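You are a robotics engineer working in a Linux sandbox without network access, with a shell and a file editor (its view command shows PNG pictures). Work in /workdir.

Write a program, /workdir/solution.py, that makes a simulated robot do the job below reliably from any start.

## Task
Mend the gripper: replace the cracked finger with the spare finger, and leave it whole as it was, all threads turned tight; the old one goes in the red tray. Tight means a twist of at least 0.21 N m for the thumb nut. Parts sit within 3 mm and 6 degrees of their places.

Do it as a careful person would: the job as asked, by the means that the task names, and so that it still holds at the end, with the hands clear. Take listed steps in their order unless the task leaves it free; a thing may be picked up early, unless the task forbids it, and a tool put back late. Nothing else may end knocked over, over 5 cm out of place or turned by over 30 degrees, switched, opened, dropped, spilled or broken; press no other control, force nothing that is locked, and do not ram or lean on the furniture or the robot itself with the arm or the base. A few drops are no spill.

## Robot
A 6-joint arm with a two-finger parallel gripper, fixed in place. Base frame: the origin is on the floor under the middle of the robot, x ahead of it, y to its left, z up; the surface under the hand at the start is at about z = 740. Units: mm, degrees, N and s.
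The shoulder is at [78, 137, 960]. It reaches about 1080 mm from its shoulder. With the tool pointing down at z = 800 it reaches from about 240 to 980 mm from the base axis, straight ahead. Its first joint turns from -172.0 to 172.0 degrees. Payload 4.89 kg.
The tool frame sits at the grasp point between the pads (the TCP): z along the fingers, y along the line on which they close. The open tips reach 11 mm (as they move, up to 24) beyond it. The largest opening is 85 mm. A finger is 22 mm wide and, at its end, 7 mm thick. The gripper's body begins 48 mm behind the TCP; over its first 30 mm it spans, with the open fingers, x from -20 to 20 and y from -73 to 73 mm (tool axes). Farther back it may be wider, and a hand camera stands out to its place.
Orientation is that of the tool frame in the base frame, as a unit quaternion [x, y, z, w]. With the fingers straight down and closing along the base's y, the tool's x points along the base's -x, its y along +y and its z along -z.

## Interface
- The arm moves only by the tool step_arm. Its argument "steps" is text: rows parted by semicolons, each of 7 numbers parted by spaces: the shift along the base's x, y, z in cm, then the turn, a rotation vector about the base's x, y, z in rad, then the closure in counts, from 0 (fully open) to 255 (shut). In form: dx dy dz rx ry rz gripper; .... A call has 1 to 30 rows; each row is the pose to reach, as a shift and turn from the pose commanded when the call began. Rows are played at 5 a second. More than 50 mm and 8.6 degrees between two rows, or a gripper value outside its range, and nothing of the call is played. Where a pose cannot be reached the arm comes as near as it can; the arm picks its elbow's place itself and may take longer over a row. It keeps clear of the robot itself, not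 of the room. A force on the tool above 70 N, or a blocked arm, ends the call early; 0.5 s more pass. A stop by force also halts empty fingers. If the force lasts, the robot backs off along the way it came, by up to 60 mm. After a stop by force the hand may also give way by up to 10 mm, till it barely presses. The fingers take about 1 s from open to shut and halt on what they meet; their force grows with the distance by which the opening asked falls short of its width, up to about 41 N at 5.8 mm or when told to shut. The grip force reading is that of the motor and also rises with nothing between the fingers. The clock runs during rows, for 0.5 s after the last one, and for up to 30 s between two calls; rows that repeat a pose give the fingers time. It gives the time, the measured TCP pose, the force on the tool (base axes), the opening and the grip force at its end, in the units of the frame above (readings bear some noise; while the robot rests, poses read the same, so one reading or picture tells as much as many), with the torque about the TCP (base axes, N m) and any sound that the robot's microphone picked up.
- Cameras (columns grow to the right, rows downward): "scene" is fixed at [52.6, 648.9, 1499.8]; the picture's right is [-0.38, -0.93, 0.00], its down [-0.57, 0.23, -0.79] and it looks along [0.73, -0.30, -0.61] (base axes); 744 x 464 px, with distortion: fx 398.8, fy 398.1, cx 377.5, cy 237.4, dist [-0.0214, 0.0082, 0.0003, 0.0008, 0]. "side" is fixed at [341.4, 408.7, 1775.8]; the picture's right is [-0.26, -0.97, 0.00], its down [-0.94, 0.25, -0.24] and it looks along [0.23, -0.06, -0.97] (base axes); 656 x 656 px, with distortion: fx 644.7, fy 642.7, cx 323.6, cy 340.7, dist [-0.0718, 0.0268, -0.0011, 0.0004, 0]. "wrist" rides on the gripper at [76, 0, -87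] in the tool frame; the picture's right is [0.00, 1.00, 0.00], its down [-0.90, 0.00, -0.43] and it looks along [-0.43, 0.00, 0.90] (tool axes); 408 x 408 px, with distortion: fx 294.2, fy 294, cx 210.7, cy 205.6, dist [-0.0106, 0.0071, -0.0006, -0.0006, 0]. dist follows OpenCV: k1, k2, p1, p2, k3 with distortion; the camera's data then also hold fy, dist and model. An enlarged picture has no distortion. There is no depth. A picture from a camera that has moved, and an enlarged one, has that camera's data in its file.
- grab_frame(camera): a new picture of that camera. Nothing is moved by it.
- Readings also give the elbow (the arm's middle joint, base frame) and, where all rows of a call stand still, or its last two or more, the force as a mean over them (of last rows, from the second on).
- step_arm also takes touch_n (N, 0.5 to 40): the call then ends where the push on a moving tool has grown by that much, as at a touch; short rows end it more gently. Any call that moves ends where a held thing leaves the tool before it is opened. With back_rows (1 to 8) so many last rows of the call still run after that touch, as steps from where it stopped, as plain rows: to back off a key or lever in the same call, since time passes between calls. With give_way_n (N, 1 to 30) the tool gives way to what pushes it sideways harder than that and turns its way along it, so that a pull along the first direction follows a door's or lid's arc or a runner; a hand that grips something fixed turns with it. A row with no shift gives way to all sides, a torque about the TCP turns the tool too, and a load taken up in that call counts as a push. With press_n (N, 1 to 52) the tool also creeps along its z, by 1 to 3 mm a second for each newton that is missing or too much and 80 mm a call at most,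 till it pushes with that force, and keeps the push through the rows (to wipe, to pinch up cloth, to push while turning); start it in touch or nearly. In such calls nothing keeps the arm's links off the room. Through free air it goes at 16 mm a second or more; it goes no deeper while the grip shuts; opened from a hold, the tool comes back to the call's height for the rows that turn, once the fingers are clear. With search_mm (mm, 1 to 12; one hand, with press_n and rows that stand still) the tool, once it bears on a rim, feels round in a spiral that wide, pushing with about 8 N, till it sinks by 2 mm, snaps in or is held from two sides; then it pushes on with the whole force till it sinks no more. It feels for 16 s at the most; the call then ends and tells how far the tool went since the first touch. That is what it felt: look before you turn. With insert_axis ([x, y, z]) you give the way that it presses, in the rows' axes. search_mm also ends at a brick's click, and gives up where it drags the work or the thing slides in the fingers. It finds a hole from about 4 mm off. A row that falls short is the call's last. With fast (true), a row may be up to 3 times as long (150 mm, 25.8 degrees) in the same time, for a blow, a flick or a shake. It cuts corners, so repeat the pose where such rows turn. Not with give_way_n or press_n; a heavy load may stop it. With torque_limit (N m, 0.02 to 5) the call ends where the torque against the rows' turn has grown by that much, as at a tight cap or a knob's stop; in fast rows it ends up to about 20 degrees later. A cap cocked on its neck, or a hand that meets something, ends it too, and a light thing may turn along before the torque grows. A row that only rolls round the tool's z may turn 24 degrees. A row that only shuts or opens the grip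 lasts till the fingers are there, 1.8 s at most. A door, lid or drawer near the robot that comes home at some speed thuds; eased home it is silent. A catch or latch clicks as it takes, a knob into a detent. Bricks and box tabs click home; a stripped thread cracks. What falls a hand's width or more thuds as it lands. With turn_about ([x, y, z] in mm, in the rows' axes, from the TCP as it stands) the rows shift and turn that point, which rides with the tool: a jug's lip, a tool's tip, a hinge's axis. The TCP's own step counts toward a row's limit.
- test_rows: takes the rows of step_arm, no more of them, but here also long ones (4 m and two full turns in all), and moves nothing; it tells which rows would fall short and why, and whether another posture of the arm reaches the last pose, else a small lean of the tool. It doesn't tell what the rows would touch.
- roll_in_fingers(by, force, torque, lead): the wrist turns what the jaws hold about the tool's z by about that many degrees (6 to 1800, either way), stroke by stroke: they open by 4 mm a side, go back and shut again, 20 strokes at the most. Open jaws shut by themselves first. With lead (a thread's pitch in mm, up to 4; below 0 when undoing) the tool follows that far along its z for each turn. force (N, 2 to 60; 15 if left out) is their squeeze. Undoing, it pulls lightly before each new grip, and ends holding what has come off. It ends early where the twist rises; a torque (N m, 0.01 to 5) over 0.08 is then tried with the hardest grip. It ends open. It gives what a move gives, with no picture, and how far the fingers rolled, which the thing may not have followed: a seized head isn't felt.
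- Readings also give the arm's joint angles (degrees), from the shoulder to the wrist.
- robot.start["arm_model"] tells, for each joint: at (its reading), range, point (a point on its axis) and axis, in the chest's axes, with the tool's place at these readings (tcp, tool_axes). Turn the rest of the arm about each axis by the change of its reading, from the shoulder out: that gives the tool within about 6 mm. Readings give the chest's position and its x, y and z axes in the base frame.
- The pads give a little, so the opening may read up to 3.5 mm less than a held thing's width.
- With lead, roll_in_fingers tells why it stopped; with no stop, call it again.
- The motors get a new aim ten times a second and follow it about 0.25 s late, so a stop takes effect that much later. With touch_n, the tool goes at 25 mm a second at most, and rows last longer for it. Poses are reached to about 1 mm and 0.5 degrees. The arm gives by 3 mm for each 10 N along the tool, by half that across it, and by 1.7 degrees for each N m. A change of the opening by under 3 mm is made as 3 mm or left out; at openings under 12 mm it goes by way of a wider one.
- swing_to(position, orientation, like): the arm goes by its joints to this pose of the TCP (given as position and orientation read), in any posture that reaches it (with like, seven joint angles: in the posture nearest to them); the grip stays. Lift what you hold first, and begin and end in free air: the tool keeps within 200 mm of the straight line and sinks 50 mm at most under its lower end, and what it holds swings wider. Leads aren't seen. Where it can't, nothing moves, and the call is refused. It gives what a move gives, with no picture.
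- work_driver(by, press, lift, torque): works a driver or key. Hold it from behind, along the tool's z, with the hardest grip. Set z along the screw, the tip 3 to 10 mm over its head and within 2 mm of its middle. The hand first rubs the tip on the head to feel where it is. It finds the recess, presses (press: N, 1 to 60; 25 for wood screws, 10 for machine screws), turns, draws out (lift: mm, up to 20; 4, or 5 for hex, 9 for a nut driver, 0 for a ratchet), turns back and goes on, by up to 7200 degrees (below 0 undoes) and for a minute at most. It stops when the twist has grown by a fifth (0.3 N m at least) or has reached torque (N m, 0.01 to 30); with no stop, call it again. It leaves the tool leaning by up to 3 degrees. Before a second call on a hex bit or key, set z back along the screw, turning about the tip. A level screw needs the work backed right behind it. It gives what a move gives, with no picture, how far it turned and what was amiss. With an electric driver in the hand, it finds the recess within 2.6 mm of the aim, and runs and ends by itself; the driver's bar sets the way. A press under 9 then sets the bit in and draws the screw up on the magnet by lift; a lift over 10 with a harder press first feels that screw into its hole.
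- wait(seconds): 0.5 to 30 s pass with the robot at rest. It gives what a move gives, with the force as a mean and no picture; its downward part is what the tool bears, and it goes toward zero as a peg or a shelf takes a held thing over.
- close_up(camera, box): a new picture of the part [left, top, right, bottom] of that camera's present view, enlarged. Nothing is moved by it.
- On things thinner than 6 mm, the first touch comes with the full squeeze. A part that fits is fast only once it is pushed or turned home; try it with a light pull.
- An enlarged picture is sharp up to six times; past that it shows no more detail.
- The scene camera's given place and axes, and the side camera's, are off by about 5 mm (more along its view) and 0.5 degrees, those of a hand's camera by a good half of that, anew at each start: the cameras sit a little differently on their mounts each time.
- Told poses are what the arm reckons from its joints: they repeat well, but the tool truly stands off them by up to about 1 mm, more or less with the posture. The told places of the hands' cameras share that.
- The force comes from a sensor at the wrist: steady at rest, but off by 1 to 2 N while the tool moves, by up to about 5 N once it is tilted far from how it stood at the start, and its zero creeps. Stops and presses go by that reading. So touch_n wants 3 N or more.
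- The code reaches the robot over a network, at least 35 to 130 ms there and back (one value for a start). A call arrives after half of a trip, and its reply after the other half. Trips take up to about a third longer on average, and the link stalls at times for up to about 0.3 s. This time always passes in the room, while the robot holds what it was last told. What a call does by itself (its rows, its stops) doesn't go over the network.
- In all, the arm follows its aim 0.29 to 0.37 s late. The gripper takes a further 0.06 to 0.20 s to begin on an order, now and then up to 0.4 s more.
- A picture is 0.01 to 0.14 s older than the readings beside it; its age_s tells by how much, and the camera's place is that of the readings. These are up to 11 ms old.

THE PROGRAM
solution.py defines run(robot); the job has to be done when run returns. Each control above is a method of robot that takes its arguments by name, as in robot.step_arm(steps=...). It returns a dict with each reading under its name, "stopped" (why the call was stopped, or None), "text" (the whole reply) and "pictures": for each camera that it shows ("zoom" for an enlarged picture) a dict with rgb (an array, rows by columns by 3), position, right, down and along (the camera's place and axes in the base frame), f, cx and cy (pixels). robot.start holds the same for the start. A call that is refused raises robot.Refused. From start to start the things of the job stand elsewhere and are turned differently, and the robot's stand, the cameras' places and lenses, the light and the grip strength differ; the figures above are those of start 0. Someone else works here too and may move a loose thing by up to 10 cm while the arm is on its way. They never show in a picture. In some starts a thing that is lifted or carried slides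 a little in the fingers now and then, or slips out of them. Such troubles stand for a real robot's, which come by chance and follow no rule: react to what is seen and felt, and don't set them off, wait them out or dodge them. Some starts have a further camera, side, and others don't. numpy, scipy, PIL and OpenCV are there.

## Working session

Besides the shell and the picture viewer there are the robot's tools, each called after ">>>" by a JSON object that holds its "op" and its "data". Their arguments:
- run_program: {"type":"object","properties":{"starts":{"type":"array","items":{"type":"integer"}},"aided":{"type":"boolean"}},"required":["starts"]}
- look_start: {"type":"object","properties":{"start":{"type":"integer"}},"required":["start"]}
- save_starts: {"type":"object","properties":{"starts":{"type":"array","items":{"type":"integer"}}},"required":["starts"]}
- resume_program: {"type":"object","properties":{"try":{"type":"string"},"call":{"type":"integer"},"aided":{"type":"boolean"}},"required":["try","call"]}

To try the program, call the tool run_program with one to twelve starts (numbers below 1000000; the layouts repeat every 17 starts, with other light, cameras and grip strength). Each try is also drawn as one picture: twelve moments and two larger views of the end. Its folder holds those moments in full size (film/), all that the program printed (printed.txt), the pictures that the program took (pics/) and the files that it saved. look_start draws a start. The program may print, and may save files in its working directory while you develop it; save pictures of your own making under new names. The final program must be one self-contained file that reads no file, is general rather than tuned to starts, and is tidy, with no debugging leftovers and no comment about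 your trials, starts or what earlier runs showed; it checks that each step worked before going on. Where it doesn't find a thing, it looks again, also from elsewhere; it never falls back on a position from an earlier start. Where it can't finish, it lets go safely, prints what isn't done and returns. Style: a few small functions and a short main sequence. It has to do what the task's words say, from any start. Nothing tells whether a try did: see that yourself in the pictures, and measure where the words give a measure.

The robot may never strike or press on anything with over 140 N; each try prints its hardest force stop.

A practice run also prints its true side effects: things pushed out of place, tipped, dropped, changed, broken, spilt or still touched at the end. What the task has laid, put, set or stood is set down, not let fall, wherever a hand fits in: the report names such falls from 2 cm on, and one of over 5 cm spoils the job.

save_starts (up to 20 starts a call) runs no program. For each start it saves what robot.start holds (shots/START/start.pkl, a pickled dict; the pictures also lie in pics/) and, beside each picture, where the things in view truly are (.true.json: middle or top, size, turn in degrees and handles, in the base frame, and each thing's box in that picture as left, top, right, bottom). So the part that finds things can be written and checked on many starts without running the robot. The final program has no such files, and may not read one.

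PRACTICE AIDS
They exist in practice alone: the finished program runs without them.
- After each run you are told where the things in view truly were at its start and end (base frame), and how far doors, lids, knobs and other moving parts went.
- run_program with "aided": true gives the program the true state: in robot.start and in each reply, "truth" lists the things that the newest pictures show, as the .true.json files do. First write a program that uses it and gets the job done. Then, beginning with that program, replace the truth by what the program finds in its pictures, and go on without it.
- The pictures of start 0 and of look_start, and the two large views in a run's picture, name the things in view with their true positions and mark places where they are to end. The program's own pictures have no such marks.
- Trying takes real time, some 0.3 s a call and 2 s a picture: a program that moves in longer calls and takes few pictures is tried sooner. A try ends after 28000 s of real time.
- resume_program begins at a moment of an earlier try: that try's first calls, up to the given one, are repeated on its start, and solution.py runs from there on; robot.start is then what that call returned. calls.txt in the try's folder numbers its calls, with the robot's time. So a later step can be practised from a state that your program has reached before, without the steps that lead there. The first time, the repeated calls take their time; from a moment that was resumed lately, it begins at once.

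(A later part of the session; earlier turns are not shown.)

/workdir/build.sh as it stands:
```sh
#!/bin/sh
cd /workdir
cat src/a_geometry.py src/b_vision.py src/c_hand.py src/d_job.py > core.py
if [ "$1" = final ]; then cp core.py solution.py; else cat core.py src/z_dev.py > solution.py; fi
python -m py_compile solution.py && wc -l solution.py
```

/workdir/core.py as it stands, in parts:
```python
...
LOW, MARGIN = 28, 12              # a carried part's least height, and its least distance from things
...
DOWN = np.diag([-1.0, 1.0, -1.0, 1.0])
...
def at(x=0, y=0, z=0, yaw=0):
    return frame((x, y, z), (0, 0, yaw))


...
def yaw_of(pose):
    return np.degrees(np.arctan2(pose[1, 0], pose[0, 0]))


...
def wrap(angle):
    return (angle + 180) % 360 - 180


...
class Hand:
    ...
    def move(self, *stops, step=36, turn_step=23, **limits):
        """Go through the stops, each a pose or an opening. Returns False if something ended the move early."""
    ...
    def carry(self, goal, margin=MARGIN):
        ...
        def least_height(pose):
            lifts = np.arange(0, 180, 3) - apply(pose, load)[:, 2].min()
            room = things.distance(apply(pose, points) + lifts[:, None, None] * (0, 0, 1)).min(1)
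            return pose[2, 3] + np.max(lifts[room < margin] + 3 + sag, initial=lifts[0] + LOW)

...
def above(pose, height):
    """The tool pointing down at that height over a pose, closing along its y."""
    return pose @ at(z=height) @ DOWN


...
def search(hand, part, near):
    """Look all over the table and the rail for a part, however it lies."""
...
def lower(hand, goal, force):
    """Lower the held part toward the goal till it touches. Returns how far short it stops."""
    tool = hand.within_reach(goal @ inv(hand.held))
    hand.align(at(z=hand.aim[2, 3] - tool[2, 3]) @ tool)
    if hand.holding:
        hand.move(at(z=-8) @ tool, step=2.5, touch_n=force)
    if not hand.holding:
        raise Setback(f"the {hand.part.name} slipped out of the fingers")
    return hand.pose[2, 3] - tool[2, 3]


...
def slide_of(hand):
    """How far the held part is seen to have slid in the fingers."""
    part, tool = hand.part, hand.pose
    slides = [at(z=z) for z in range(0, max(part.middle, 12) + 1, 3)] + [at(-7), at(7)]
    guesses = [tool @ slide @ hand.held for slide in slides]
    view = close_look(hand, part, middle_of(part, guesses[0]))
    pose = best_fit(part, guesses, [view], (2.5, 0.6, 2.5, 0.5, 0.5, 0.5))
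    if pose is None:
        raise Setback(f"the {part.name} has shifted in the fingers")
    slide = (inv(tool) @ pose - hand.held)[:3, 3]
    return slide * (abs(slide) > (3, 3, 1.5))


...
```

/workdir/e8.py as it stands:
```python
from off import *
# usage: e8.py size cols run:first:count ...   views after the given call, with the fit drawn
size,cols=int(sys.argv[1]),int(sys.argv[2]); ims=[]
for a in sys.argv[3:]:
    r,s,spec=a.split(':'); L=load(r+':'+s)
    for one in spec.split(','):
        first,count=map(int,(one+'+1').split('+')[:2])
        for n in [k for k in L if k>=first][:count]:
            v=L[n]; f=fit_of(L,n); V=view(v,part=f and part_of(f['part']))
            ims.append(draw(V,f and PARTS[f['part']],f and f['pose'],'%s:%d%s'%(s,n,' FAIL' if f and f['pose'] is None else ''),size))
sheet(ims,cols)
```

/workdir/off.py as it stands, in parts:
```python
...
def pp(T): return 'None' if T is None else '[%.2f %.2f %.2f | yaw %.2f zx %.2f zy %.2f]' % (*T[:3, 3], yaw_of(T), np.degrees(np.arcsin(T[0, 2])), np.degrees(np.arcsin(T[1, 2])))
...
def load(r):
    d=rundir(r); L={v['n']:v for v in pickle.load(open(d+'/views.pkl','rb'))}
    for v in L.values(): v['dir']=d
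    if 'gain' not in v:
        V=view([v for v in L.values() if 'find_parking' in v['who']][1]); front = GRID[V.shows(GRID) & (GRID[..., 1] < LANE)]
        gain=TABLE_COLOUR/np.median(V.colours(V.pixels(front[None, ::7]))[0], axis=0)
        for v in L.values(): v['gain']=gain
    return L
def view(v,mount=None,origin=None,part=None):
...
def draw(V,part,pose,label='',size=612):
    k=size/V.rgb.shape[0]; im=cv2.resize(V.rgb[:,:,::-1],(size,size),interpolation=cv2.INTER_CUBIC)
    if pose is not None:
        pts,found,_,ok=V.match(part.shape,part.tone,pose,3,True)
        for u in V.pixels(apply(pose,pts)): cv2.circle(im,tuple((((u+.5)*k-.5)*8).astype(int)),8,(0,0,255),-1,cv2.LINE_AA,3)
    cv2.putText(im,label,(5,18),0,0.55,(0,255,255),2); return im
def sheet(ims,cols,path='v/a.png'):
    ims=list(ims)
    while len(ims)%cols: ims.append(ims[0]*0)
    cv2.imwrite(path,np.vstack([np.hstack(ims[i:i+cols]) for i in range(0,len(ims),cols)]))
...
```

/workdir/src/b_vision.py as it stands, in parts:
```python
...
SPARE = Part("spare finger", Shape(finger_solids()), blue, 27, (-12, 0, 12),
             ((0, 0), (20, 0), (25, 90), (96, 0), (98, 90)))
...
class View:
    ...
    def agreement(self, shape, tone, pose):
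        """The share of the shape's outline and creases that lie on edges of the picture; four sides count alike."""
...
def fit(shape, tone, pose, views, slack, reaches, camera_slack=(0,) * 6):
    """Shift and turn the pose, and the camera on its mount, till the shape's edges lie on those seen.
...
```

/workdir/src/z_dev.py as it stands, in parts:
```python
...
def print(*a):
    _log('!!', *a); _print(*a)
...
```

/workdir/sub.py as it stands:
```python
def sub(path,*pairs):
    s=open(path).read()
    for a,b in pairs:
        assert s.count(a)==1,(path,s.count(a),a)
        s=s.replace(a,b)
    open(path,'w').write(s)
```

```bash
cd /workdir && cat > e40.py <<'EOF'
from off import *
L=load('43:3010'); ims=[]
for n in (161,166,171):
    v=L[n]; V=view(v,part=SPARE); tool=V.tool
    f=v['fits'][0]; g0=f['guesses'][0]
    held0=inv(above(at(yaw=180),38)) if abs(wrap(yaw_of(inv(tool)@g0@DOWN)))>90 else inv(above(at(),38))
    res=[]
    for x in range(-24,25,4):
        for z in range(0,41,4):
            p,_=fit(SPARE.shape,SPARE.tone,tool@at(x,0,z)@held0,[V],(2.5,0.6,2.5,.5,3,.5),(4,3,2))
            res.append((V.agreement(SPARE.shape,SPARE.tone,p),(inv(tool)@p-held0)[:3,3],p))
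    res.sort(key=lambda r:-r[0]); print(n,pp(tool@DOWN))
    for a,s,p in res[:6]: print('  %.2f'%a,s,pp(p))
    ims.append(draw(V,SPARE,res[0][2],str(n),500))
sheet(ims,3)
EOF
OMP_NUM_THREADS=1 python e40.py
```

```text
161 [64.79 -0.06 128.10 | yaw -0.15 zx -0.24 zy 0.24]
  0.65 [-17.99  -0.44  27.74] [83.05 -0.82 62.44 | yaw -0.04 zx -2.82 zy 0.26]
  0.64 [-16.    -0.26  24.19] [81.05 -0.62 65.98 | yaw -0.02 zx -1.53 zy 0.40]
  0.58 [-18.27  -0.36  31.28] [83.35 -0.75 58.90 | yaw -0.08 zx 1.52 zy 0.31]
  0.57 [-7.91  0.14 18.09] [72.94 -0.17 72.05 | yaw -0.34 zx 0.82 zy 0.13]
  0.56 [ 6.94 -0.52 28.15] [58.13 -0.84 61.92 | yaw -0.17 zx -1.15 zy 0.27]
  0.55 [-2.38  0.06 38.94] [67.49 -0.33 51.17 | yaw -0.14 zx -0.78 zy 0.24]
166 [70.99 0.05 145.10 | yaw -0.07 zx -0.24 zy 0.08]
  0.71 [-18.59  -0.3   28.65] [89.86 -0.37 78.53 | yaw -0.02 zx 0.99 zy 0.06]
  0.66 [-19.96  -0.19  31.22] [91.24 -0.27 75.96 | yaw -0.04 zx -0.09 zy 0.05]
  0.64 [-21.    -0.04  33.5 ] [92.29 -0.12 73.69 | yaw -0.11 zx 1.29 zy 0.05]
  0.61 [-17.3   -0.27  25.69] [88.56 -0.34 81.49 | yaw -0.13 zx -0.22 zy -0.18]
  0.57 [21.46 -0.08 -3.3 ] [49.68 -0.05 110.31 | yaw -0.10 zx -3.27 zy 0.07]
  0.55 [25.03 -0.06 -2.78] [46.11 -0.03 109.77 | yaw -0.13 zx -2.49 zy 0.11]
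171 [70.39 -0.15 158.40 | yaw -0.15 zx 0.57 zy 0.08]
  0.75 [-18.8   -0.24  29.43] [88.52 -0.54 90.79 | yaw -0.00 zx 2.10 zy 0.11]
  0.66 [-19.42  -0.2   30.77] [89.13 -0.50 89.45 | yaw -0.06 zx 0.87 zy 0.08]
  0.66 [-20.77  -0.03  33.19] [90.46 -0.33 87.00 | yaw -0.19 zx 2.07 zy 0.04]
  0.64 [-17.41  -0.26  26.12] [87.17 -0.55 94.11 | yaw -0.09 zx 0.93 zy -0.06]
  0.61 [-15.19  -0.3   28.76] [84.91 -0.58 91.49 | yaw -0.06 zx 3.27 zy 0.09]
  0.59 [23.72 -0.15  7.81] [46.21 -0.30 112.83 | yaw -0.17 zx -3.23 zy 0.21]
```

```bash
cd /workdir && python - <<'EOF'
import glob,re,collections,numpy as np
D=collections.defaultdict(list)
for f in sorted(glob.glob('runs/0*_start*/log.txt')):
    if int(f[5:8])<29: continue
    L=open(f).read().split('\n')
    for i,l in enumerate(L):
        if 'slide_of/close_look' in l and 'fit' in L[i+1]:
            m=re.search(r'fit (.*?) (\[|None).*agree \[([\d.]+)',L[i+1])
            D[m[1].replace('left ','').replace('right ','')].append((float(m[3]),m[2]=='None',f[5:-8],l.split()[0]))
for k,v in D.items():
    v.sort(); print(k,len(v),'median',v[len(v)//2][0]); print('   ',v[:9])
EOF
```

```text
cracked finger 151 median 0.86
    [(0.48, False, '036_start126', '133'), (0.75, False, '037_start143', '132'), (0.76, False, '035_start124', '206'), (0.78, False, '031_start1', '144'), (0.78, False, '031_start1', '192'), (0.78, False, '043_start3007', '134'), (0.79, False, '031_start1', '149'), (0.79, False, '031_start12', '139'), (0.79, False, '037_start138', '134')]
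spare finger 129 median 0.81
    [(0.23, True, '031_start7', '224'), (0.34, True, '031_start4', '224'), (0.52, False, '043_start3010', '166'), (0.54, False, '031_start4', '219'), (0.55, False, '039_start130', '161'), (0.57, False, '043_start3010', '171'), (0.58, False, '043_start3010', '161'), (0.62, False, '031_start14', '220'), (0.67, False, '039_start146', '158')]
keeper plate 427 median 0.88
    [(0.24, True, '031_start12', '709'), (0.25, True, '031_start12', '403'), (0.26, True, '031_start15', '435'), (0.27, True, '031_start14', '351'), (0.28, True, '031_start16', '450'), (0.3, True, '031_start12', '556'), (0.31, True, '031_start16', '370'), (0.39, True, '031_start14', '802'), (0.47, False, '031_start12', '704')]
thumb nut 242 median 0.9
    [(0.79, False, '038_start53151', '240'), (0.81, False, '036_start130', '270'), (0.84, False, '036_start132', '270'), (0.84, False, '041_start201', '241'), (0.84, False, '043_start3001', '256'), (0.85, False, '032_start16', '389'), (0.85, False, '032_start9', '354'), (0.85, False, '041_start208', '241'), (0.85, False, '041_start211', '311')]
finger no. 5 4 median 0.82
    [(0.1, True, '031_start14', '668'), (0.8, False, '031_start14', '742'), (0.82, False, '031_start14', '747'), (0.84, False, '031_start14', '752')]
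finger no. 2 1 median 0.81
    [(0.81, False, '033_start0', '573')]
```

```bash
cd /workdir && python - <<'EOF'
import glob,re,collections,numpy as np
for f in sorted(glob.glob('runs/0*_start*/log.txt')):
    if int(f[5:8])<29: continue
    L=open(f).read().split('\n')
    for i,l in enumerate(L):
        if 'slide_of/close_look' in l and 'fit' in L[i+1]:
            m=re.search(r'fit (.*?) (\[|None).*agree \[([\d.]+)',L[i+1])
            if m[2]!='None' and float(m[3])<0.76:
                nxt=[x for x in L[i+2:i+10] if x.startswith('<<')]
                print(m[3],f[5:-8],l.split()[0],m[1],[x[:34] for x in nxt[:2]])
EOF
```

```text
0.52 031_start12 315 keeper plate ['<< slide_of [-0.   -0.    3.14]', '<< lower 25.807695726503994']
0.49 031_start12 320 keeper plate ['<< slide_of [-0.  -0.   2.7]', '<< lower 29.407487831432803']
0.51 031_start12 325 keeper plate ['<< slide_of [-0.  -0.  -2.2]', '<< lower 30.9041058302291']
0.53 031_start12 330 keeper plate ['<< slide_of [-0.   -0.    1.76]', '<< lower 24.241321214808522']
0.56 031_start12 398 keeper plate ['<< slide_of [-0.   0.   3.7]', '<< lower 25.840658448359335']
0.55 031_start12 468 keeper plate ['<< slide_of [-6.1 -0.   0. ]', '<< lower 45.742703068556224']
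0.56 031_start12 478 keeper plate ['<< slide_of [-0.    0.    2.37]', '<< lower 33.06835234199552']
0.57 031_start12 483 keeper plate ['<< slide_of [-0.  0.  0.]', '<< lower 33.06835234199552']
0.57 031_start12 551 keeper plate ['<< slide_of [-0.    0.    2.85]', '<< lower 26.293146514147793']
0.63 031_start12 621 keeper plate ['<< slide_of [-0.    0.    2.95]', '<< lower 25.39241706669162']
0.48 031_start12 626 keeper plate ['<< slide_of [-0.   -0.    2.68]', '<< lower 29.51073252534337']
0.49 031_start12 631 keeper plate ['<< slide_of [-0.  0. -0.]', '<< lower 29.51073252534337']
0.49 031_start12 636 keeper plate ['<< slide_of [-0.  0. -0.]', '<< lower 29.51073252534337']
0.47 031_start12 704 keeper plate ['<< slide_of [-0.   -0.    5.17]', '<< lower 23.373894672067877']
0.61 031_start13 369 keeper plate ['<< slide_of [-0.    0.    3.22]', '<< lower 25.824296750048077']
0.48 031_start13 374 keeper plate ['<< slide_of [-0. -0.  0.]', '<< lower 31.124296750048032']
0.55 031_start13 379 keeper plate ['<< slide_of [-0.  0. -0.]', '<< lower 31.224296750048055']
0.55 031_start13 384 keeper plate ['<< slide_of [-0.  0. -0.]', '<< lower 32.02429675004801']
0.55 031_start13 452 keeper plate ['<< slide_of [-0.   -0.    1.77]', '<< lower 27.469231013616223']
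0.48 031_start13 457 keeper plate ['<< slide_of [-0.   -0.    3.41]', '<< lower 30.85931392140708']
0.51 031_start13 462 keeper plate ['<< slide_of [-0.   -0.   -1.61]', '<< lower 30.773612857281506']
0.55 031_start13 467 keeper plate ['<< slide_of [-0. -0. -0.]', '<< lower 31.87361285728153']
0.57 031_start13 535 keeper plate ['<< slide_of [-0.   -0.    2.77]', '<< lower 26.37314894817007']
0.51 031_start13 540 keeper plate ['<< slide_of [-0.   -0.    1.74]', '<< lower 31.632263263086216']
0.53 031_start13 545 keeper plate ['<< slide_of [-0. -0. -0.]', '<< lower 31.33226326308626']
0.52 031_start13 550 keeper plate ['<< slide_of [-0. -0. -0.]', '<< lower 30.23226326308624']
0.47 031_start13 618 keeper plate ['<< slide_of [-0.   -0.    3.69]', '<< lower 26.652291284727966']
0.48 031_start13 623 keeper plate ['<< slide_of [-0. -0.  0.]', '<< lower 31.95229128472792']
0.55 031_start13 628 keeper plate ['<< slide_of [-0.  0. -0.]', '<< lower 25.45229128472792']
0.48 031_start13 633 keeper plate ['<< slide_of [-0. -0.  0.]', '<< lower 24.45229128472792']
0.53 031_start13 700 keeper plate ['<< slide_of [-0.   -0.    4.11]', '<< lower 26.732858207331816']
0.5 031_start13 705 keeper plate ['<< slide_of [-0. -0.  0.]', '<< lower 24.732858207331816']
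0.52 031_start13 710 keeper plate ['<< slide_of [-0. -0.  0.]', '<< lower 24.93285820733186']
0.49 031_start13 715 keeper plate ['<< slide_of [-0. -0.  0.]', '<< lower 24.53285820733177']
0.55 031_start13 782 keeper plate ['<< slide_of [-0.   -0.    4.59]', '<< lower 24.851323611038993']
0.51 031_start13 787 keeper plate ['<< slide_of [-0. -0.  0.]', '<< lower 30.151323611038947']
0.54 031_start13 792 keeper plate ['<< slide_of [-0.   -0.   -1.51]', '<< lower 25.562524550052373']
0.49 031_start13 797 keeper plate ['<< slide_of [-0.   -0.    1.81]', '<< lower 23.154661881360184']
0.62 031_start14 220 spare finger ['<< slide_of [13.58 -0.    0.  ]', '<< lower 3.5000000000001137']
0.69 031_start14 225 spare finger ['<< slide_of [-0.  -0.   4.6]', '<< lower -1.3969627726267362']
0.52 031_start14 346 keeper plate ['<< slide_of [-0.    0.    4.94]', '<< lower 24.607029590257724']
0.49 031_start14 411 keeper plate ['<< slide_of [-0.   -0.    4.66]', '<< lower 31.88378904230599']
0.55 031_start14 416 keeper plate ['<< slide_of [-0.   -0.    1.64]', '<< lower 23.24268628790297']
0.48 031_start14 421 keeper plate ['<< slide_of [-0. -0.  0.]', '<< lower 29.34268628790288']
0.52 031_start14 426 keeper plate ['<< slide_of [-0. -0. -0.]', '<< lower 30.24268628790297']
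0.48 031_start14 431 keeper plate ['<< slide_of [-0. -0. -0.]', '<< lower 30.24268628790297']
0.52 031_start14 787 keeper plate ['<< slide_of [-0.   -0.    5.55]', '<< lower 24.597372172185914']
0.5 031_start14 792 keeper plate ['<< slide_of [-0. -0.  0.]', '<< lower 30.997372172186004']
0.48 031_start14 797 keeper plate ['<< slide_of [-0.   -0.   -4.24]', '<< lower 29.642020163612756']
0.74 031_start15 279 spare finger ['<< slide_of [-0. -0.  0.]', '<< lower -0.4999999999998863']
0.56 031_start15 342 keeper plate ['<< slide_of [-0.   -0.    2.57]', '<< lower 33.87358286833452']
0.56 031_start15 347 keeper plate ['<< slide_of [-0.    0.    4.16]', '<< lower 29.51009626879315']
0.52 031_start15 352 keeper plate ['<< slide_of [-0.   -0.   -3.49]', '<< lower 33.20226370696378']
0.55 031_start15 357 keeper plate ['<< slide_of [-0.  0. -0.]', '<< lower 34.00226370696373']
0.66 031_start15 425 keeper plate ['<< slide_of [-0.   0.   1.8]', '<< lower 33.74528112352576']
0.54 031_start15 430 keeper plate ['<< slide_of [-0. -0.  0.]', '<< lower 27.04528112352571']
0.55 031_start15 500 keeper plate ['<< slide_of [-0. -0.  0.]', '<< lower 34.84270306855636']
0.57 031_start15 505 keeper plate ['<< slide_of [-0. -0.  0.]', '<< lower 33.44270306855638']
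0.57 031_start15 510 keeper plate ['<< slide_of [-0.   -0.    1.52]', '<< lower 33.42278373111543']
0.55 031_start15 515 keeper plate ['<< slide_of [-0. -0. -0.]', '<< lower 33.32278373111541']
0.58 031_start15 583 keeper plate ['<< slide_of [-0.   -0.    1.88]', '<< lower 33.86332065348434']
0.56 031_start15 588 keeper plate ['<< slide_of [-0. -0.  0.]', '<< lower 32.96332065348436']
0.51 031_start15 593 keeper plate ['<< slide_of [-0. -0.  0.]', '<< lower 33.96332065348436']
0.52 031_start15 598 keeper plate ['<< slide_of [-0. -0.  0.]', '<< lower 34.06332065348438']
0.52 031_start15 666 keeper plate ['<< slide_of [ 0.  -0.   2.1]', '<< lower 32.53994282134154']
0.57 031_start15 671 keeper plate ['<< slide_of [-0.   -0.    1.66]', '<< lower 26.17711819594828']
0.48 031_start15 676 keeper plate ['<< slide_of [ 0.   -0.    2.43]', '<< lower 28.546207367894795']
0.55 031_start15 746 keeper plate ['<< slide_of [-0.   -0.    1.71]', '<< lower 33.93113340825866']
0.59 031_start15 751 keeper plate ['<< slide_of [-0. -0.  0.]', '<< lower 26.93113340825866']
0.53 031_start15 756 keeper plate ['<< slide_of [ 0.  -0.   4.4]', '<< lower 29.235513236994137']
0.47 031_start15 761 keeper plate ['<< slide_of [-0.   -0.   -2.41]', '<< lower 31.6445342267274']
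0.52 031_start15 829 keeper plate ['<< slide_of [-0.   -0.    1.73]', '<< lower 33.80980304407595']
0.56 031_start15 834 keeper plate ['<< slide_of [-0. -0.  0.]', '<< lower 32.80980304407595']
0.54 031_start15 839 keeper plate ['<< slide_of [-0. -0.  0.]', '<< lower 33.80980304407595']
0.52 031_start15 844 keeper plate ['<< slide_of [-0. -0.  0.]', '<< lower 34.00980304407588']
0.52 031_start16 282 keeper plate ['<< slide_of [-0.   -0.    4.52]', '<< lower 26.421032987891152']
0.5 031_start16 287 keeper plate ['<< slide_of [-0. -0.  0.]', '<< lower 31.721032987891107']
0.54 031_start16 292 keeper plate ['<< slide_of [-0. -0. -0.]', '<< lower 31.921032987891152']
0.54 031_start16 297 keeper plate ['<< slide_of [-0. -0. -0.]', '<< lower 32.021032987891175']
0.6 031_start16 365 keeper plate ['<< slide_of [-0.   -0.    3.75]', '<< lower 25.09695663446007']
0.61 031_start16 435 keeper plate ['<< slide_of [-0.   -0.    3.55]', '<< lower 25.59449805008998']
0.5 031_start16 440 keeper plate ['<< slide_of [-0. -0.  0.]', '<< lower 31.39449805009005']
0.53 031_start16 445 keeper plate ['<< slide_of [-0. -0. -0.]', '<< lower 25.59449805008998']
0.6 031_start16 515 keeper plate ['<< slide_of [-0.   -0.    3.91]', '<< lower 25.780074035839363']
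0.49 031_start16 520 keeper plate ['<< slide_of [-0. -0.  0.]', '<< lower 31.380074035839385']
0.52 031_start16 525 keeper plate ['<< slide_of [-0. -0.  0.]', '<< lower 30.980074035839408']
0.56 031_start16 530 keeper plate ['<< slide_of [-0. -0.  0.]', '<< lower 32.08007403583932']
0.54 031_start16 597 keeper plate ['<< slide_of [-0.   -0.    4.28]', '<< lower 26.159676978601567']
0.5 031_start16 602 keeper plate ['<< slide_of [-0. -0.  0.]', '<< lower 24.25967697860159']
0.5 031_start16 607 keeper plate ['<< slide_of [-0. -0.  0.]', '<< lower 25.659676978601567']
0.49 031_start16 612 keeper plate ['<< slide_of [-0. -0.  0.]', '<< lower 24.95967697860152']
0.54 031_start4 219 spare finger ['<< slide_of [ 3.78 -0.    6.13]', '<< lower 4.270615590813918']
0.54 031_start7 318 keeper plate ['<< slide_of [-4.85 -0.    0.  ]']
0.74 032_start14 211 spare finger ['<< slide_of [-0.    0.    3.97]', '<< lower -0.17121795602108136']
0.7 032_start14 374 keeper plate ['<< slide_of [ 0. -0.  0.]', '<< lower 0.6427030685562016']
0.73 033_start8 476 spare finger ['<< slide_of [-0. -0.  0.]', '<< lower 0.7999999999999545']
0.73 035_start121 161 spare finger ['<< slide_of [0. 0. 0.]', '<< lower 0.10000000000002274']
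0.74 035_start123 161 spare finger ['<< slide_of [-0.   -0.    4.01]', '<< lower -3.008024115301666']
0.75 035_start125 161 spare finger ['<< slide_of [-0.   -0.    1.57]', '<< lower -1.66931284647589']
0.48 036_start126 133 cracked finger ['<< slide_of [ 0.  -0.  15.3]', '<< lower 4.804525249170936']
0.74 036_start128 159 spare finger ['<< slide_of [-0.    0.    2.75]', '<< lower 3.748207164443471']
0.73 036_start128 164 spare finger ['<< slide_of [-0.  0.  0.]', '<< lower 5.548207164443426']
0.72 036_start128 169 spare finger ['<< slide_of [-0.  0. -0.]', '<< lower -2.0517928355564834']
0.75 037_start143 132 cracked finger ['<< slide_of [-0.  0.  0.]', '<< lower -0.20000000000003837']
0.74 038_start42150 169 spare finger ['<< slide_of [-0. -0.  0.]', '<< lower 0.4180161379677543']
0.55 039_start130 161 spare finger ['<< slide_of [ 5.34  0.   11.11]', '<< lower 26.09171348283718']
0.74 039_start130 196 spare finger ['<< slide_of [-0.    0.    2.18]', '<< lower -2.7778572545523446']
0.74 039_start142 160 spare finger ['<< slide_of [-0. -0.  0.]', '<< lower 0.7000000000000455']
0.67 039_start146 158 spare finger ['<< slide_of [-0.    0.    3.63]', '<< lower -3.725736308650525']
0.74 041_start208 161 spare finger ['<< slide_of [0.   0.   5.58]', '<< lower -0.47778456396497404']
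0.63 042_start212 225 keeper plate ['<< slide_of [-0. -0.  0.]', '<< lower 0.14270306855620163']
0.58 043_start3010 161 spare finger ['<< slide_of [ 5.72  0.   17.25]', '<< lower 20.246489448227976']
0.52 043_start3010 166 spare finger ['<< slide_of [-0.   -0.   13.69]', '<< lower 6.5598272693248845']
0.57 043_start3010 171 spare finger ['<< slide_of [ 4.55  0.   14.02]', '<< lower -7.364967837917334']
```

```bash
cd /workdir && grep -n -B4 -A22 '^161 close_up' runs/039_start130/log.txt | cut -c1-200 | grep -v 'look_round/travel'; grep -n -B3 -A3 '^225 grab' runs/042_start212/log.txt | cut -c1-200; grep -n -B4 -A22 '^159 close_up' runs/036_start128/log.txt | cut -c1-170; python e8.py 400 3 39:130:161 42:212:225 36:128:159,164,169 39:146:158
```

```text
212-<< grasp [-0.00 -0.00 38.00 | yaw -0.00 zx 0.00 zy 0.00]
213-159 t510 insert/carry/move r30  [125.39 -70.42 77.70 | yaw -172.64 zx 0.16 zy 0.01] F[-0.6, -0.3, -2.0] M[0.05, -0.1, -0.02] w13.9 g32  
214-160 t513 insert/carry/move r11  [64.92 0.01 128.40 | yaw -179.94 zx 0.49 zy -0.16] F[-1.1, 0.6, 0.0] M[-0.08, -0.17, -0.01] w14.4 g32  
215->> slide_of [] real 599
216:161 close_up slide_of/close_look/look
217-    fit spare finger [69.84 -0.21 79.25 | yaw -179.91 zx 0.51 zy -0.41] tilt 1 agree [0.55] (1.0s) truth centre [67.02 -1.1  89.  ] yaw -0 tilt 3 z [ 61. 118.]
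218-<< slide_of [ 5.34  0.   11.11]
219->> lower ['[65.00 0.00 52.00 | yaw 180.00 zx 0.00 zy 0.00]', ''] real 601
220-162 t516 lower/align/move r2  [59.62 0.21 128.70 | yaw 179.98 zx -0.16 zy 0.16] F[0.2, -1.7, 0.4] M[0.1, 0.0, -0.03] w14.4 g32  
221-163 t517 lower/align/move r2  [59.92 0.21 128.40 | yaw 179.98 zx -0.24 zy 0.08] F[-0.2, -2.0, 1.6] M[0.09, -0.09, -0.03] w14.4 g32  
222-164 t518 insert/lower/move r14 {'touch_n': 9} [60.72 0.31 127.20 | yaw 179.82 zx -0.49 zy 0.00] F[-1.0, -0.9, 0.5] M[-0.12, -0.13, -0.02] w13.9 g33 STOP stopped in row 4: the force on the tool cha
223-<< lower 26.09171348283718
224-!! Setback: the spare finger does not go into its place.
225-165 t526 set_down/carry/move r23  [-6.24 -150.57 79.70 | yaw -179.62 zx 0.49 zy -0.32] F[-2.1, -0.8, 8.5] M[0.03, -0.04, 0.02] w0.0 g3  
226-!! Setback: the spare finger did not get to its place.
227->> find_parking [] real 619
228-166 t530 find_parking/survey/move r1  [-6.84 -151.27 80.50 | yaw -179.62 zx 0.49 zy -0.16] F[-0.3, 0.2, -0.1] M[-0.01, -0.06, -0.02] w84.8 g0  
231-169 grab_frame survey/look_round/look
233-171 grab_frame survey/look_round/look
235-173 grab_frame survey/look_round/look
236-<< find_parking None
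237-    ['[0.00 -260.00 0.00 | yaw 180.00 zx 0.00 zy 0.00]', '[-192.00 -156.00 0.00 | yaw 180.00 zx 0.00 zy 0.00]', '[-54.00 -184.00 0.00 | yaw 180.00 zx 0.00 zy 0.00]', '[170.00 -166.00 0.00 | yaw 18
238->> put_on ['spare finger'] real 633
314-<< lower 11.042703068556293
315-224 t678 insert/carry/move r4  [-0.10 0.08 147.00 | yaw 0.32 zx -0.21 zy 0.09] F[0.6, 0.3, -2.1] M[-0.05, 0.08, 0.0] w48.0 g42  
316->> slide_of [] real 726
317:225 grab_frame slide_of/close_look/look
318-    fit keeper plate [0.26 -0.25 122.37 | yaw 0.30 zx 0.28 zy 0.06] tilt 0 agree [0.63] (1.9s) 
319-<< slide_of [-0. -0.  0.]
320->> lower ['[1.20 0.00 62.00 | yaw 0.00 zx 0.00 zy 0.00]', ''] real 729
210-157 t522 fetch/grasp/move r2  [305.24 -107.60 42.50 | yaw -174.16 zx -0.26 zy 0.23] F[-1.0, -0.4, -0.4] M[0.07, -0.13, 0.02] w14.0 g36  
211-<< grasp [0.00 0.00 38.00 | yaw -0.00 zx -0.00 zy 0.00]
212-158 t531 insert/carry/move r26  [65.34 0.21 110.60 | yaw -179.84 zx -0.24 zy 0.24] F[-0.8, -0.6, -0.7] M[0.06, -0.1, 0.01] w14.0 g35  
213->> slide_of [] real 707
214:159 close_up slide_of/close_look/look
215-    fit spare finger [63.79 -0.02 69.84 | yaw -179.97 zx -0.36 zy 0.31] tilt 0 agree [0.74] (1.0s) 
216-<< slide_of [-0.    0.    2.75]
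217->> lower ['[65.00 0.00 52.00 | yaw 180.00 zx 0.00 zy 0.00]', ''] real 709
218-160 t534 lower/align/move r2  [65.04 0.01 111.50 | yaw -179.84 zx -0.24 zy 0.08] F[-1.0, -0.7, -0.8] M[0.1, -0.14, 0.03] w14.0 g35  
219-161 t535 lower/align/move r2  [65.24 0.11 110.50 | yaw 179.59 zx 0.32 zy 0.16] F[-0.6, -0.7, -0.8] M[0.09, -0.08, 0.0] w14.0 g36  
220-162 t537 insert/lower/move r11 {'touch_n': 9} [65.24 0.41 96.50 | yaw 179.67 zx 0.32 zy 0.16] F[-0.3, -1.2, -1.6] M[0.02, 0.01, 0.02] w14.0 g35 STOP stopped in row 10
221-<< lower 3.748207164443471
222-163 t539 insert/carry/move r3  [64.34 0.01 114.10 | yaw -179.84 zx -0.24 zy 0.08] F[-0.7, -0.4, -0.6] M[0.04, -0.1, 0.01] w14.0 g35  
223->> slide_of [] real 718
224-164 close_up slide_of/close_look/look
225-    fit spare finger [62.44 -0.11 72.81 | yaw -179.95 zx -0.43 zy 0.20] tilt 0 agree [0.73] (1.0s) 
226-<< slide_of [-0.  0.  0.]
227->> lower ['[63.80 0.00 52.00 | yaw 180.00 zx 0.00 zy 0.00]', ''] real 720
228-165 t541 lower/align/move r2  [64.34 -0.09 114.00 | yaw -179.84 zx -0.08 zy -0.41] F[-0.9, -0.4, -0.8] M[0.05, -0.11, -0.01] w14.0 g35  
229-166 t542 lower/align/move r2  [63.24 -0.19 113.90 | yaw -179.84 zx 0.32 zy 0.16] F[-0.4, -1.0, -1.0] M[0.15, -0.05, 0.01] w14.0 g35  
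230-167 t545 insert/lower/move r12 {'touch_n': 9} [64.24 0.71 98.30 | yaw -179.84 zx 0.16 zy 0.16] F[-0.3, -3.3, 0.7] M[0.03, -0.05, -0.02] w14.0 g36 STOP stopped in row 
231-<< lower 5.548207164443426
232-168 t546 insert/carry/move r2  [64.24 -0.59 113.10 | yaw 179.59 zx 0.16 zy 0.16] F[-0.8, -0.3, -1.0] M[0.04, -0.09, 0.0] w14.0 g35  
233->> slide_of [] real 730
234-169 close_up slide_of/close_look/look
235-    fit spare finger [62.58 -0.80 72.48 | yaw 179.64 zx 0.01 zy 0.15] tilt 0 agree [0.72] (1.1s) 
236-<< slide_of [-0.  0. -0.]
```

View /workdir/v/a.png

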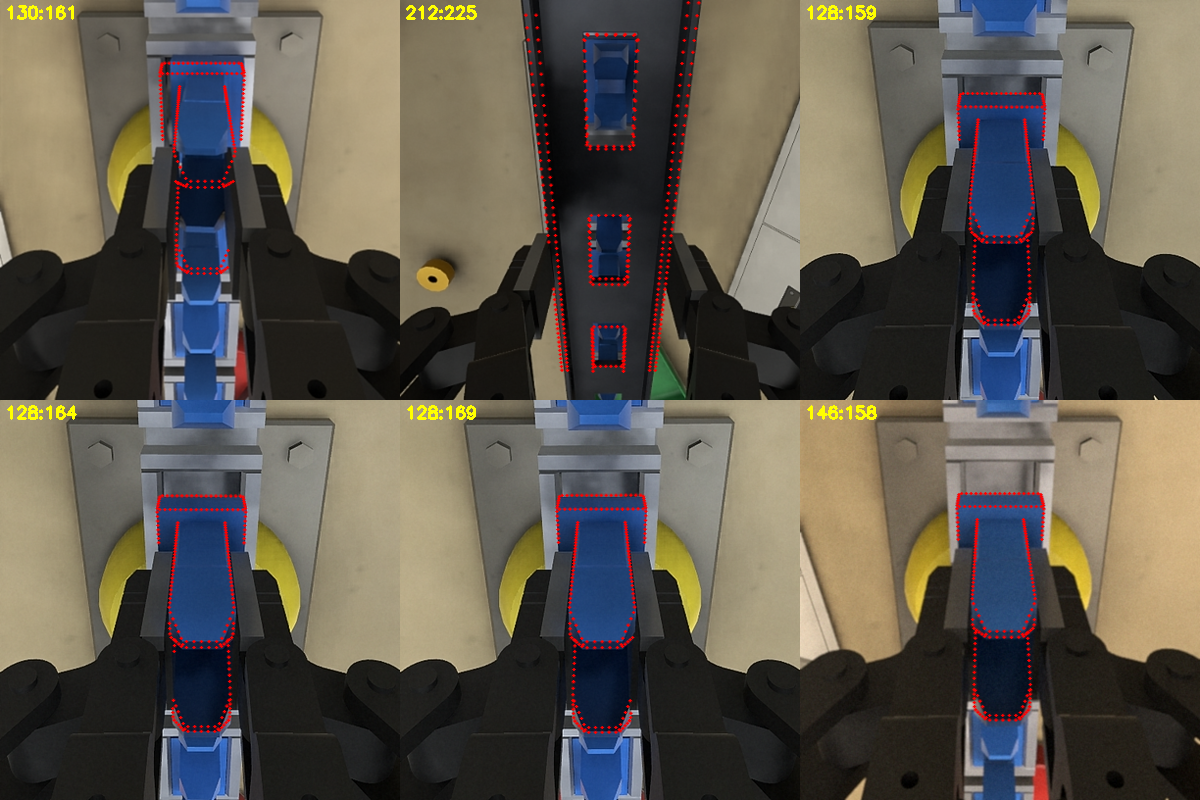

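```bash
cd /workdir && cat > ed16.py <<'EOF'
from sub import sub
sub('src/c_hand.py',
 ('''initial=lifts[0] + LOW)''', '''initial=lifts[0] + max(LOW, 1.5 * margin))'''),
)
sub('src/d_job.py',
 ('''(2.5, 0.6, 2.5, 0.5, 0.5, 0.5))''', '''(2.5, 0.6, 2.5, 0.5, 0.5, 0.5), 0.6)'''),
 ('''hand.move(at(z=-8) @ tool, step=2.5, touch_n=force)''', '''hand.move(at(z=-20) @ tool, step=2.5, touch_n=force)'''),
)
EOF
python ed16.py && ./build.sh && awk 'length>120{print FILENAME": "FNR": "length}' core.py; cat rs.sh; sed -n 158,163p runs/043_start3010/calls.txt | cut -c1-120
```

```text
1282 solution.py
#!/bin/sh
# rs.sh RUNDIR CALL LOST 'statements'
./build.sh && cat >> solution.py <<F
def _run(r):
    hand = _restore(r, '$1', $2, $3)
    $4
F
python -m py_compile solution.py
158 507.8 s step_arm
159 520.3 s step_arm
160 522.4 s step_arm
161 522.4 s close_up
162 524.8 s step_arm
163 525.9 s step_arm
```

```bash
cd /workdir && ./build.sh && echo "_REPLAY = ('/workdir/runs/043_start3010/calls.pkl', 160)" >> solution.py && tail -2 solution.py | cut -c1-150
```

```text
1282 solution.py
        _pk.dump(_VIEWS, open('views.pkl', 'wb')); _pk.dump([r.start] + _CALLS, open('calls.pkl', 'wb')); print('calls', r.n, 'sim', _H[0].reading['ti
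_REPLAY = ('/workdir/runs/043_start3010/calls.pkl', 160)
```

>>> {"op": "resume_program", "data": {"try": "043_start3010", "call": 160}}

```text
start 3010: the program ran to its end; ended at 1160 s after 253 calls; force stops 0; side effects: none; picture: runs/044_start3010/film.png
truly, at the start (base frame, mm): blue finger middle [740.0, 80.0, 820.0], turned -90.0 degrees; blue finger middle [740.0, 15.0, 820.0], turned -90.0 degrees; blue finger middle [740.0, -50.0, 820.0], turned -90.0 degrees; spare finger middle [781.0, -385.0, 772.0], turned -78.0 degrees; blue finger middle [740.0, -180.0, 820.0], turned -90.0 degrees; keeper plate middle [740.0, -50.0, 809.0], turned -90.0 degrees; thumb nut middle [740.0, 128.0, 815.0], turned -90.0 degrees; thumb nut middle [740.0, -228.0, 815.0], turned -90.0 degrees; cracked finger middle [740.0, -115.0, 820.0], turned -90.0 degrees; red tray top [716.0, 159.0, 744.0], turned 146.0 degrees
truly, at the end (base frame, mm): blue finger middle [740.0, 80.0, 820.0], turned -90.0 degrees; blue finger middle [740.0, 15.0, 820.0], turned -90.0 degrees; blue finger middle [740.0, -50.0, 820.0], turned -90.0 degrees; spare finger middle [740.0, -115.0, 820.0], turned -90.0 degrees; blue finger middle [740.0, -180.0, 820.0], turned -90.0 degrees; keeper plate middle [741.0, -50.0, 809.0], turned -90.0 degrees; thumb nut middle [740.0, 128.0, 815.0], turned -94.0 degrees; thumb nut middle [740.0, -228.0, 815.0], turned -94.0 degrees; cracked finger middle [700.0, 178.0, 772.0], turned -34.0 degrees; red tray top [716.0, 159.0, 744.0], turned 146.0 degrees; green tray middle [781.0, -385.0, 750.0], turned -78.0 degrees; leaflet middle [930.0, -60.0, 873.0], turned -87.0 degrees
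Setback: the spare finger has shifted in the fingers.
The gripper is mended.
calls 413 sim 1160.4 real 1189
```

```bash
cd /workdir && grep -n -B4 -A48 '!! Setback' runs/044_start3010/log.txt | grep -v 'look_round\|close_up' | cut -c1-190
```

```text
214-160 t522 insert/carry/move r7  [64.79 -0.06 128.10 | yaw -0.15 zx -0.24 zy 0.24] F[1.1, 0.1, -0.4] M[-0.07, 0.21, -0.02] w14.0 g28  
215->> slide_of [] real 515
217-    fit spare finger None tilt -1 agree [0.21] (1.7s) 
218:!! Setback: the spare finger has shifted in the fingers.
219-162 t563 set_down/carry/move r21  [0.12 -150.37 92.00 | yaw -0.07 zx 0.00 zy 0.49] F[1.5, -0.3, 0.4] M[0.05, 0.22, 0.01] w14.0 g28  
220->> lower ['[0.00 -150.00 0.00 | yaw 0.00 zx 0.00 zy 0.00]', ''] real 557
221-163 t564 lower/align/move r2  [0.02 -150.47 91.80 | yaw -0.15 zx -0.16 zy 0.00] F[1.4, 0.2, 0.4] M[-0.01, 0.21, 0.0] w14.0 g28  
222-164 t565 lower/align/move r2  [-0.48 -148.97 91.80 | yaw -0.15 zx -0.16 zy 0.00] F[0.4, -0.4, 0.3] M[0.05, 0.06, 0.0] w14.0 g28  
223-165 t568 set_down/lower/move r30 {'touch_n': 5} [-0.28 -149.07 65.70 | yaw -0.15 zx -0.00 zy -0.32] F[0.7, -0.2, 1.0] M[-0.09, 0.11, 0.01] w14.0 g28 STOP stopped in row 13: the force on 
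224-<< lower 27.700000000000045
225-166 t570 set_down/release/move r6  [-0.68 -149.17 110.30 | yaw -0.15 zx -0.00 zy -0.32] F[1.2, 0.0, -0.7] M[-0.01, 0.18, -0.01] w30.0 g0  
226->> find_parking [] real 564
227-167 t572 find_parking/survey/move r1  [-0.68 -149.17 110.40 | yaw -0.15 zx -0.00 zy -0.32] F[0.8, -0.7, -0.5] M[0.09, 0.12, -0.01] w84.4 g0  
235-<< find_parking None
236-    ['[0.00 -260.00 0.00 | yaw 0.00 zx 0.00 zy 0.00]', '[-70.00 -114.00 0.00 | yaw 0.00 zx 0.00 zy 0.00]', '[-164.00 -166.00 0.00 | yaw 0.00 zx 0.00 zy 0.00]', '[110.00 -108.00 0.00 | ya
237->> put_on ['spare finger'] real 578
238->> search ['spare finger', ''] real 578
239-175 t590 search/survey/move r1  [-59.67 -199.88 270.30 | yaw 0.50 zx 0.16 zy 0.32] F[0.7, -0.3, 0.3] M[0.03, 0.1, 0.01] w84.4 g0  
254-    fit spare finger [17.14 -148.86 -0.42 | yaw 179.33 zx -0.01 zy -0.06] tilt 0 agree [0.92 0.79 0.96] (6.1s) 
255-<< search [17.14 -148.86 -0.42 | yaw 179.33 zx -0.01 zy -0.06]
256-    trays ['[-208.77 -24.15 0.00 | yaw 56.31 zx 0.00 zy 0.00]', '[336.20 40.60 0.00 | yaw 11.63 zx 0.00 zy 0.00]']
257->> grasp ['spare finger', '[17.14 -148.86 -0.42 | yaw -0.67 zx -0.01 zy -0.06]', '[17.13 -148.89 37.58 | yaw 179.33 zx 0.01 zy 0.06]', ''] real 619
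258-190 t636 fetch/grasp/move r1  [18.42 -148.17 149.90 | yaw 0.34 zx 0.16 zy 0.00] F[0.4, 0.5, 0.4] M[-0.06, 0.08, 0.01] w26.8 g0  
259-191 t637 grasp/travel/move r5  [17.12 -149.07 149.80 | yaw -0.64 zx 0.08 zy 0.08] F[1.2, -0.3, -0.3] M[0.06, 0.18, 0.02] w26.8 g0  
260-192 t638 grasp/align/move r2  [17.02 -149.07 149.80 | yaw -0.64 zx 0.08 zy 0.08] F[1.0, -0.3, 0.0] M[0.06, 0.15, 0.02] w26.8 g0  
261-193 t640 grasp/align/move r2  [17.02 -149.07 149.80 | yaw -0.64 zx 0.08 zy 0.08] F[1.3, -0.5, 0.0] M[0.09, 0.19, 0.01] w26.8 g0  
262-194 t645 fetch/grasp/move r20 {'touch_n': 8} [17.32 -148.47 38.00 | yaw -0.64 zx 0.08 zy 0.08] F[1.8, 0.5, 0.0] M[-0.07, 0.28, 0.02] w26.8 g0  
263-195 t646 fetch/grasp/move r2  [17.22 -148.57 38.00 | yaw -0.64 zx -0.08 zy -0.24] F[1.6, 1.3, 0.2] M[-0.19, 0.26, 0.01] w14.0 g31  
264-<< grasp [0.00 0.00 38.00 | yaw 0.00 zx 0.00 zy -0.00]
265-196 t653 insert/carry/move r16  [64.59 -0.26 128.40 | yaw -0.15 zx -0.08 zy -0.24] F[0.4, 0.3, -0.4] M[-0.04, 0.08, 0.0] w14.0 g31  
266->> slide_of [] real 648
```

```bash
cd /workdir && ./build.sh && mkdir -p old/v44 && cp src/*.py old/v44/ && python -c "print([s%17 for s in (3012,3013,3014,3015,3016,4407,4408,4409,4410,4411,4412,4413)])"
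```

```text
1282 solution.py
[3, 4, 5, 6, 7, 4, 5, 6, 7, 8, 9, 10]
```

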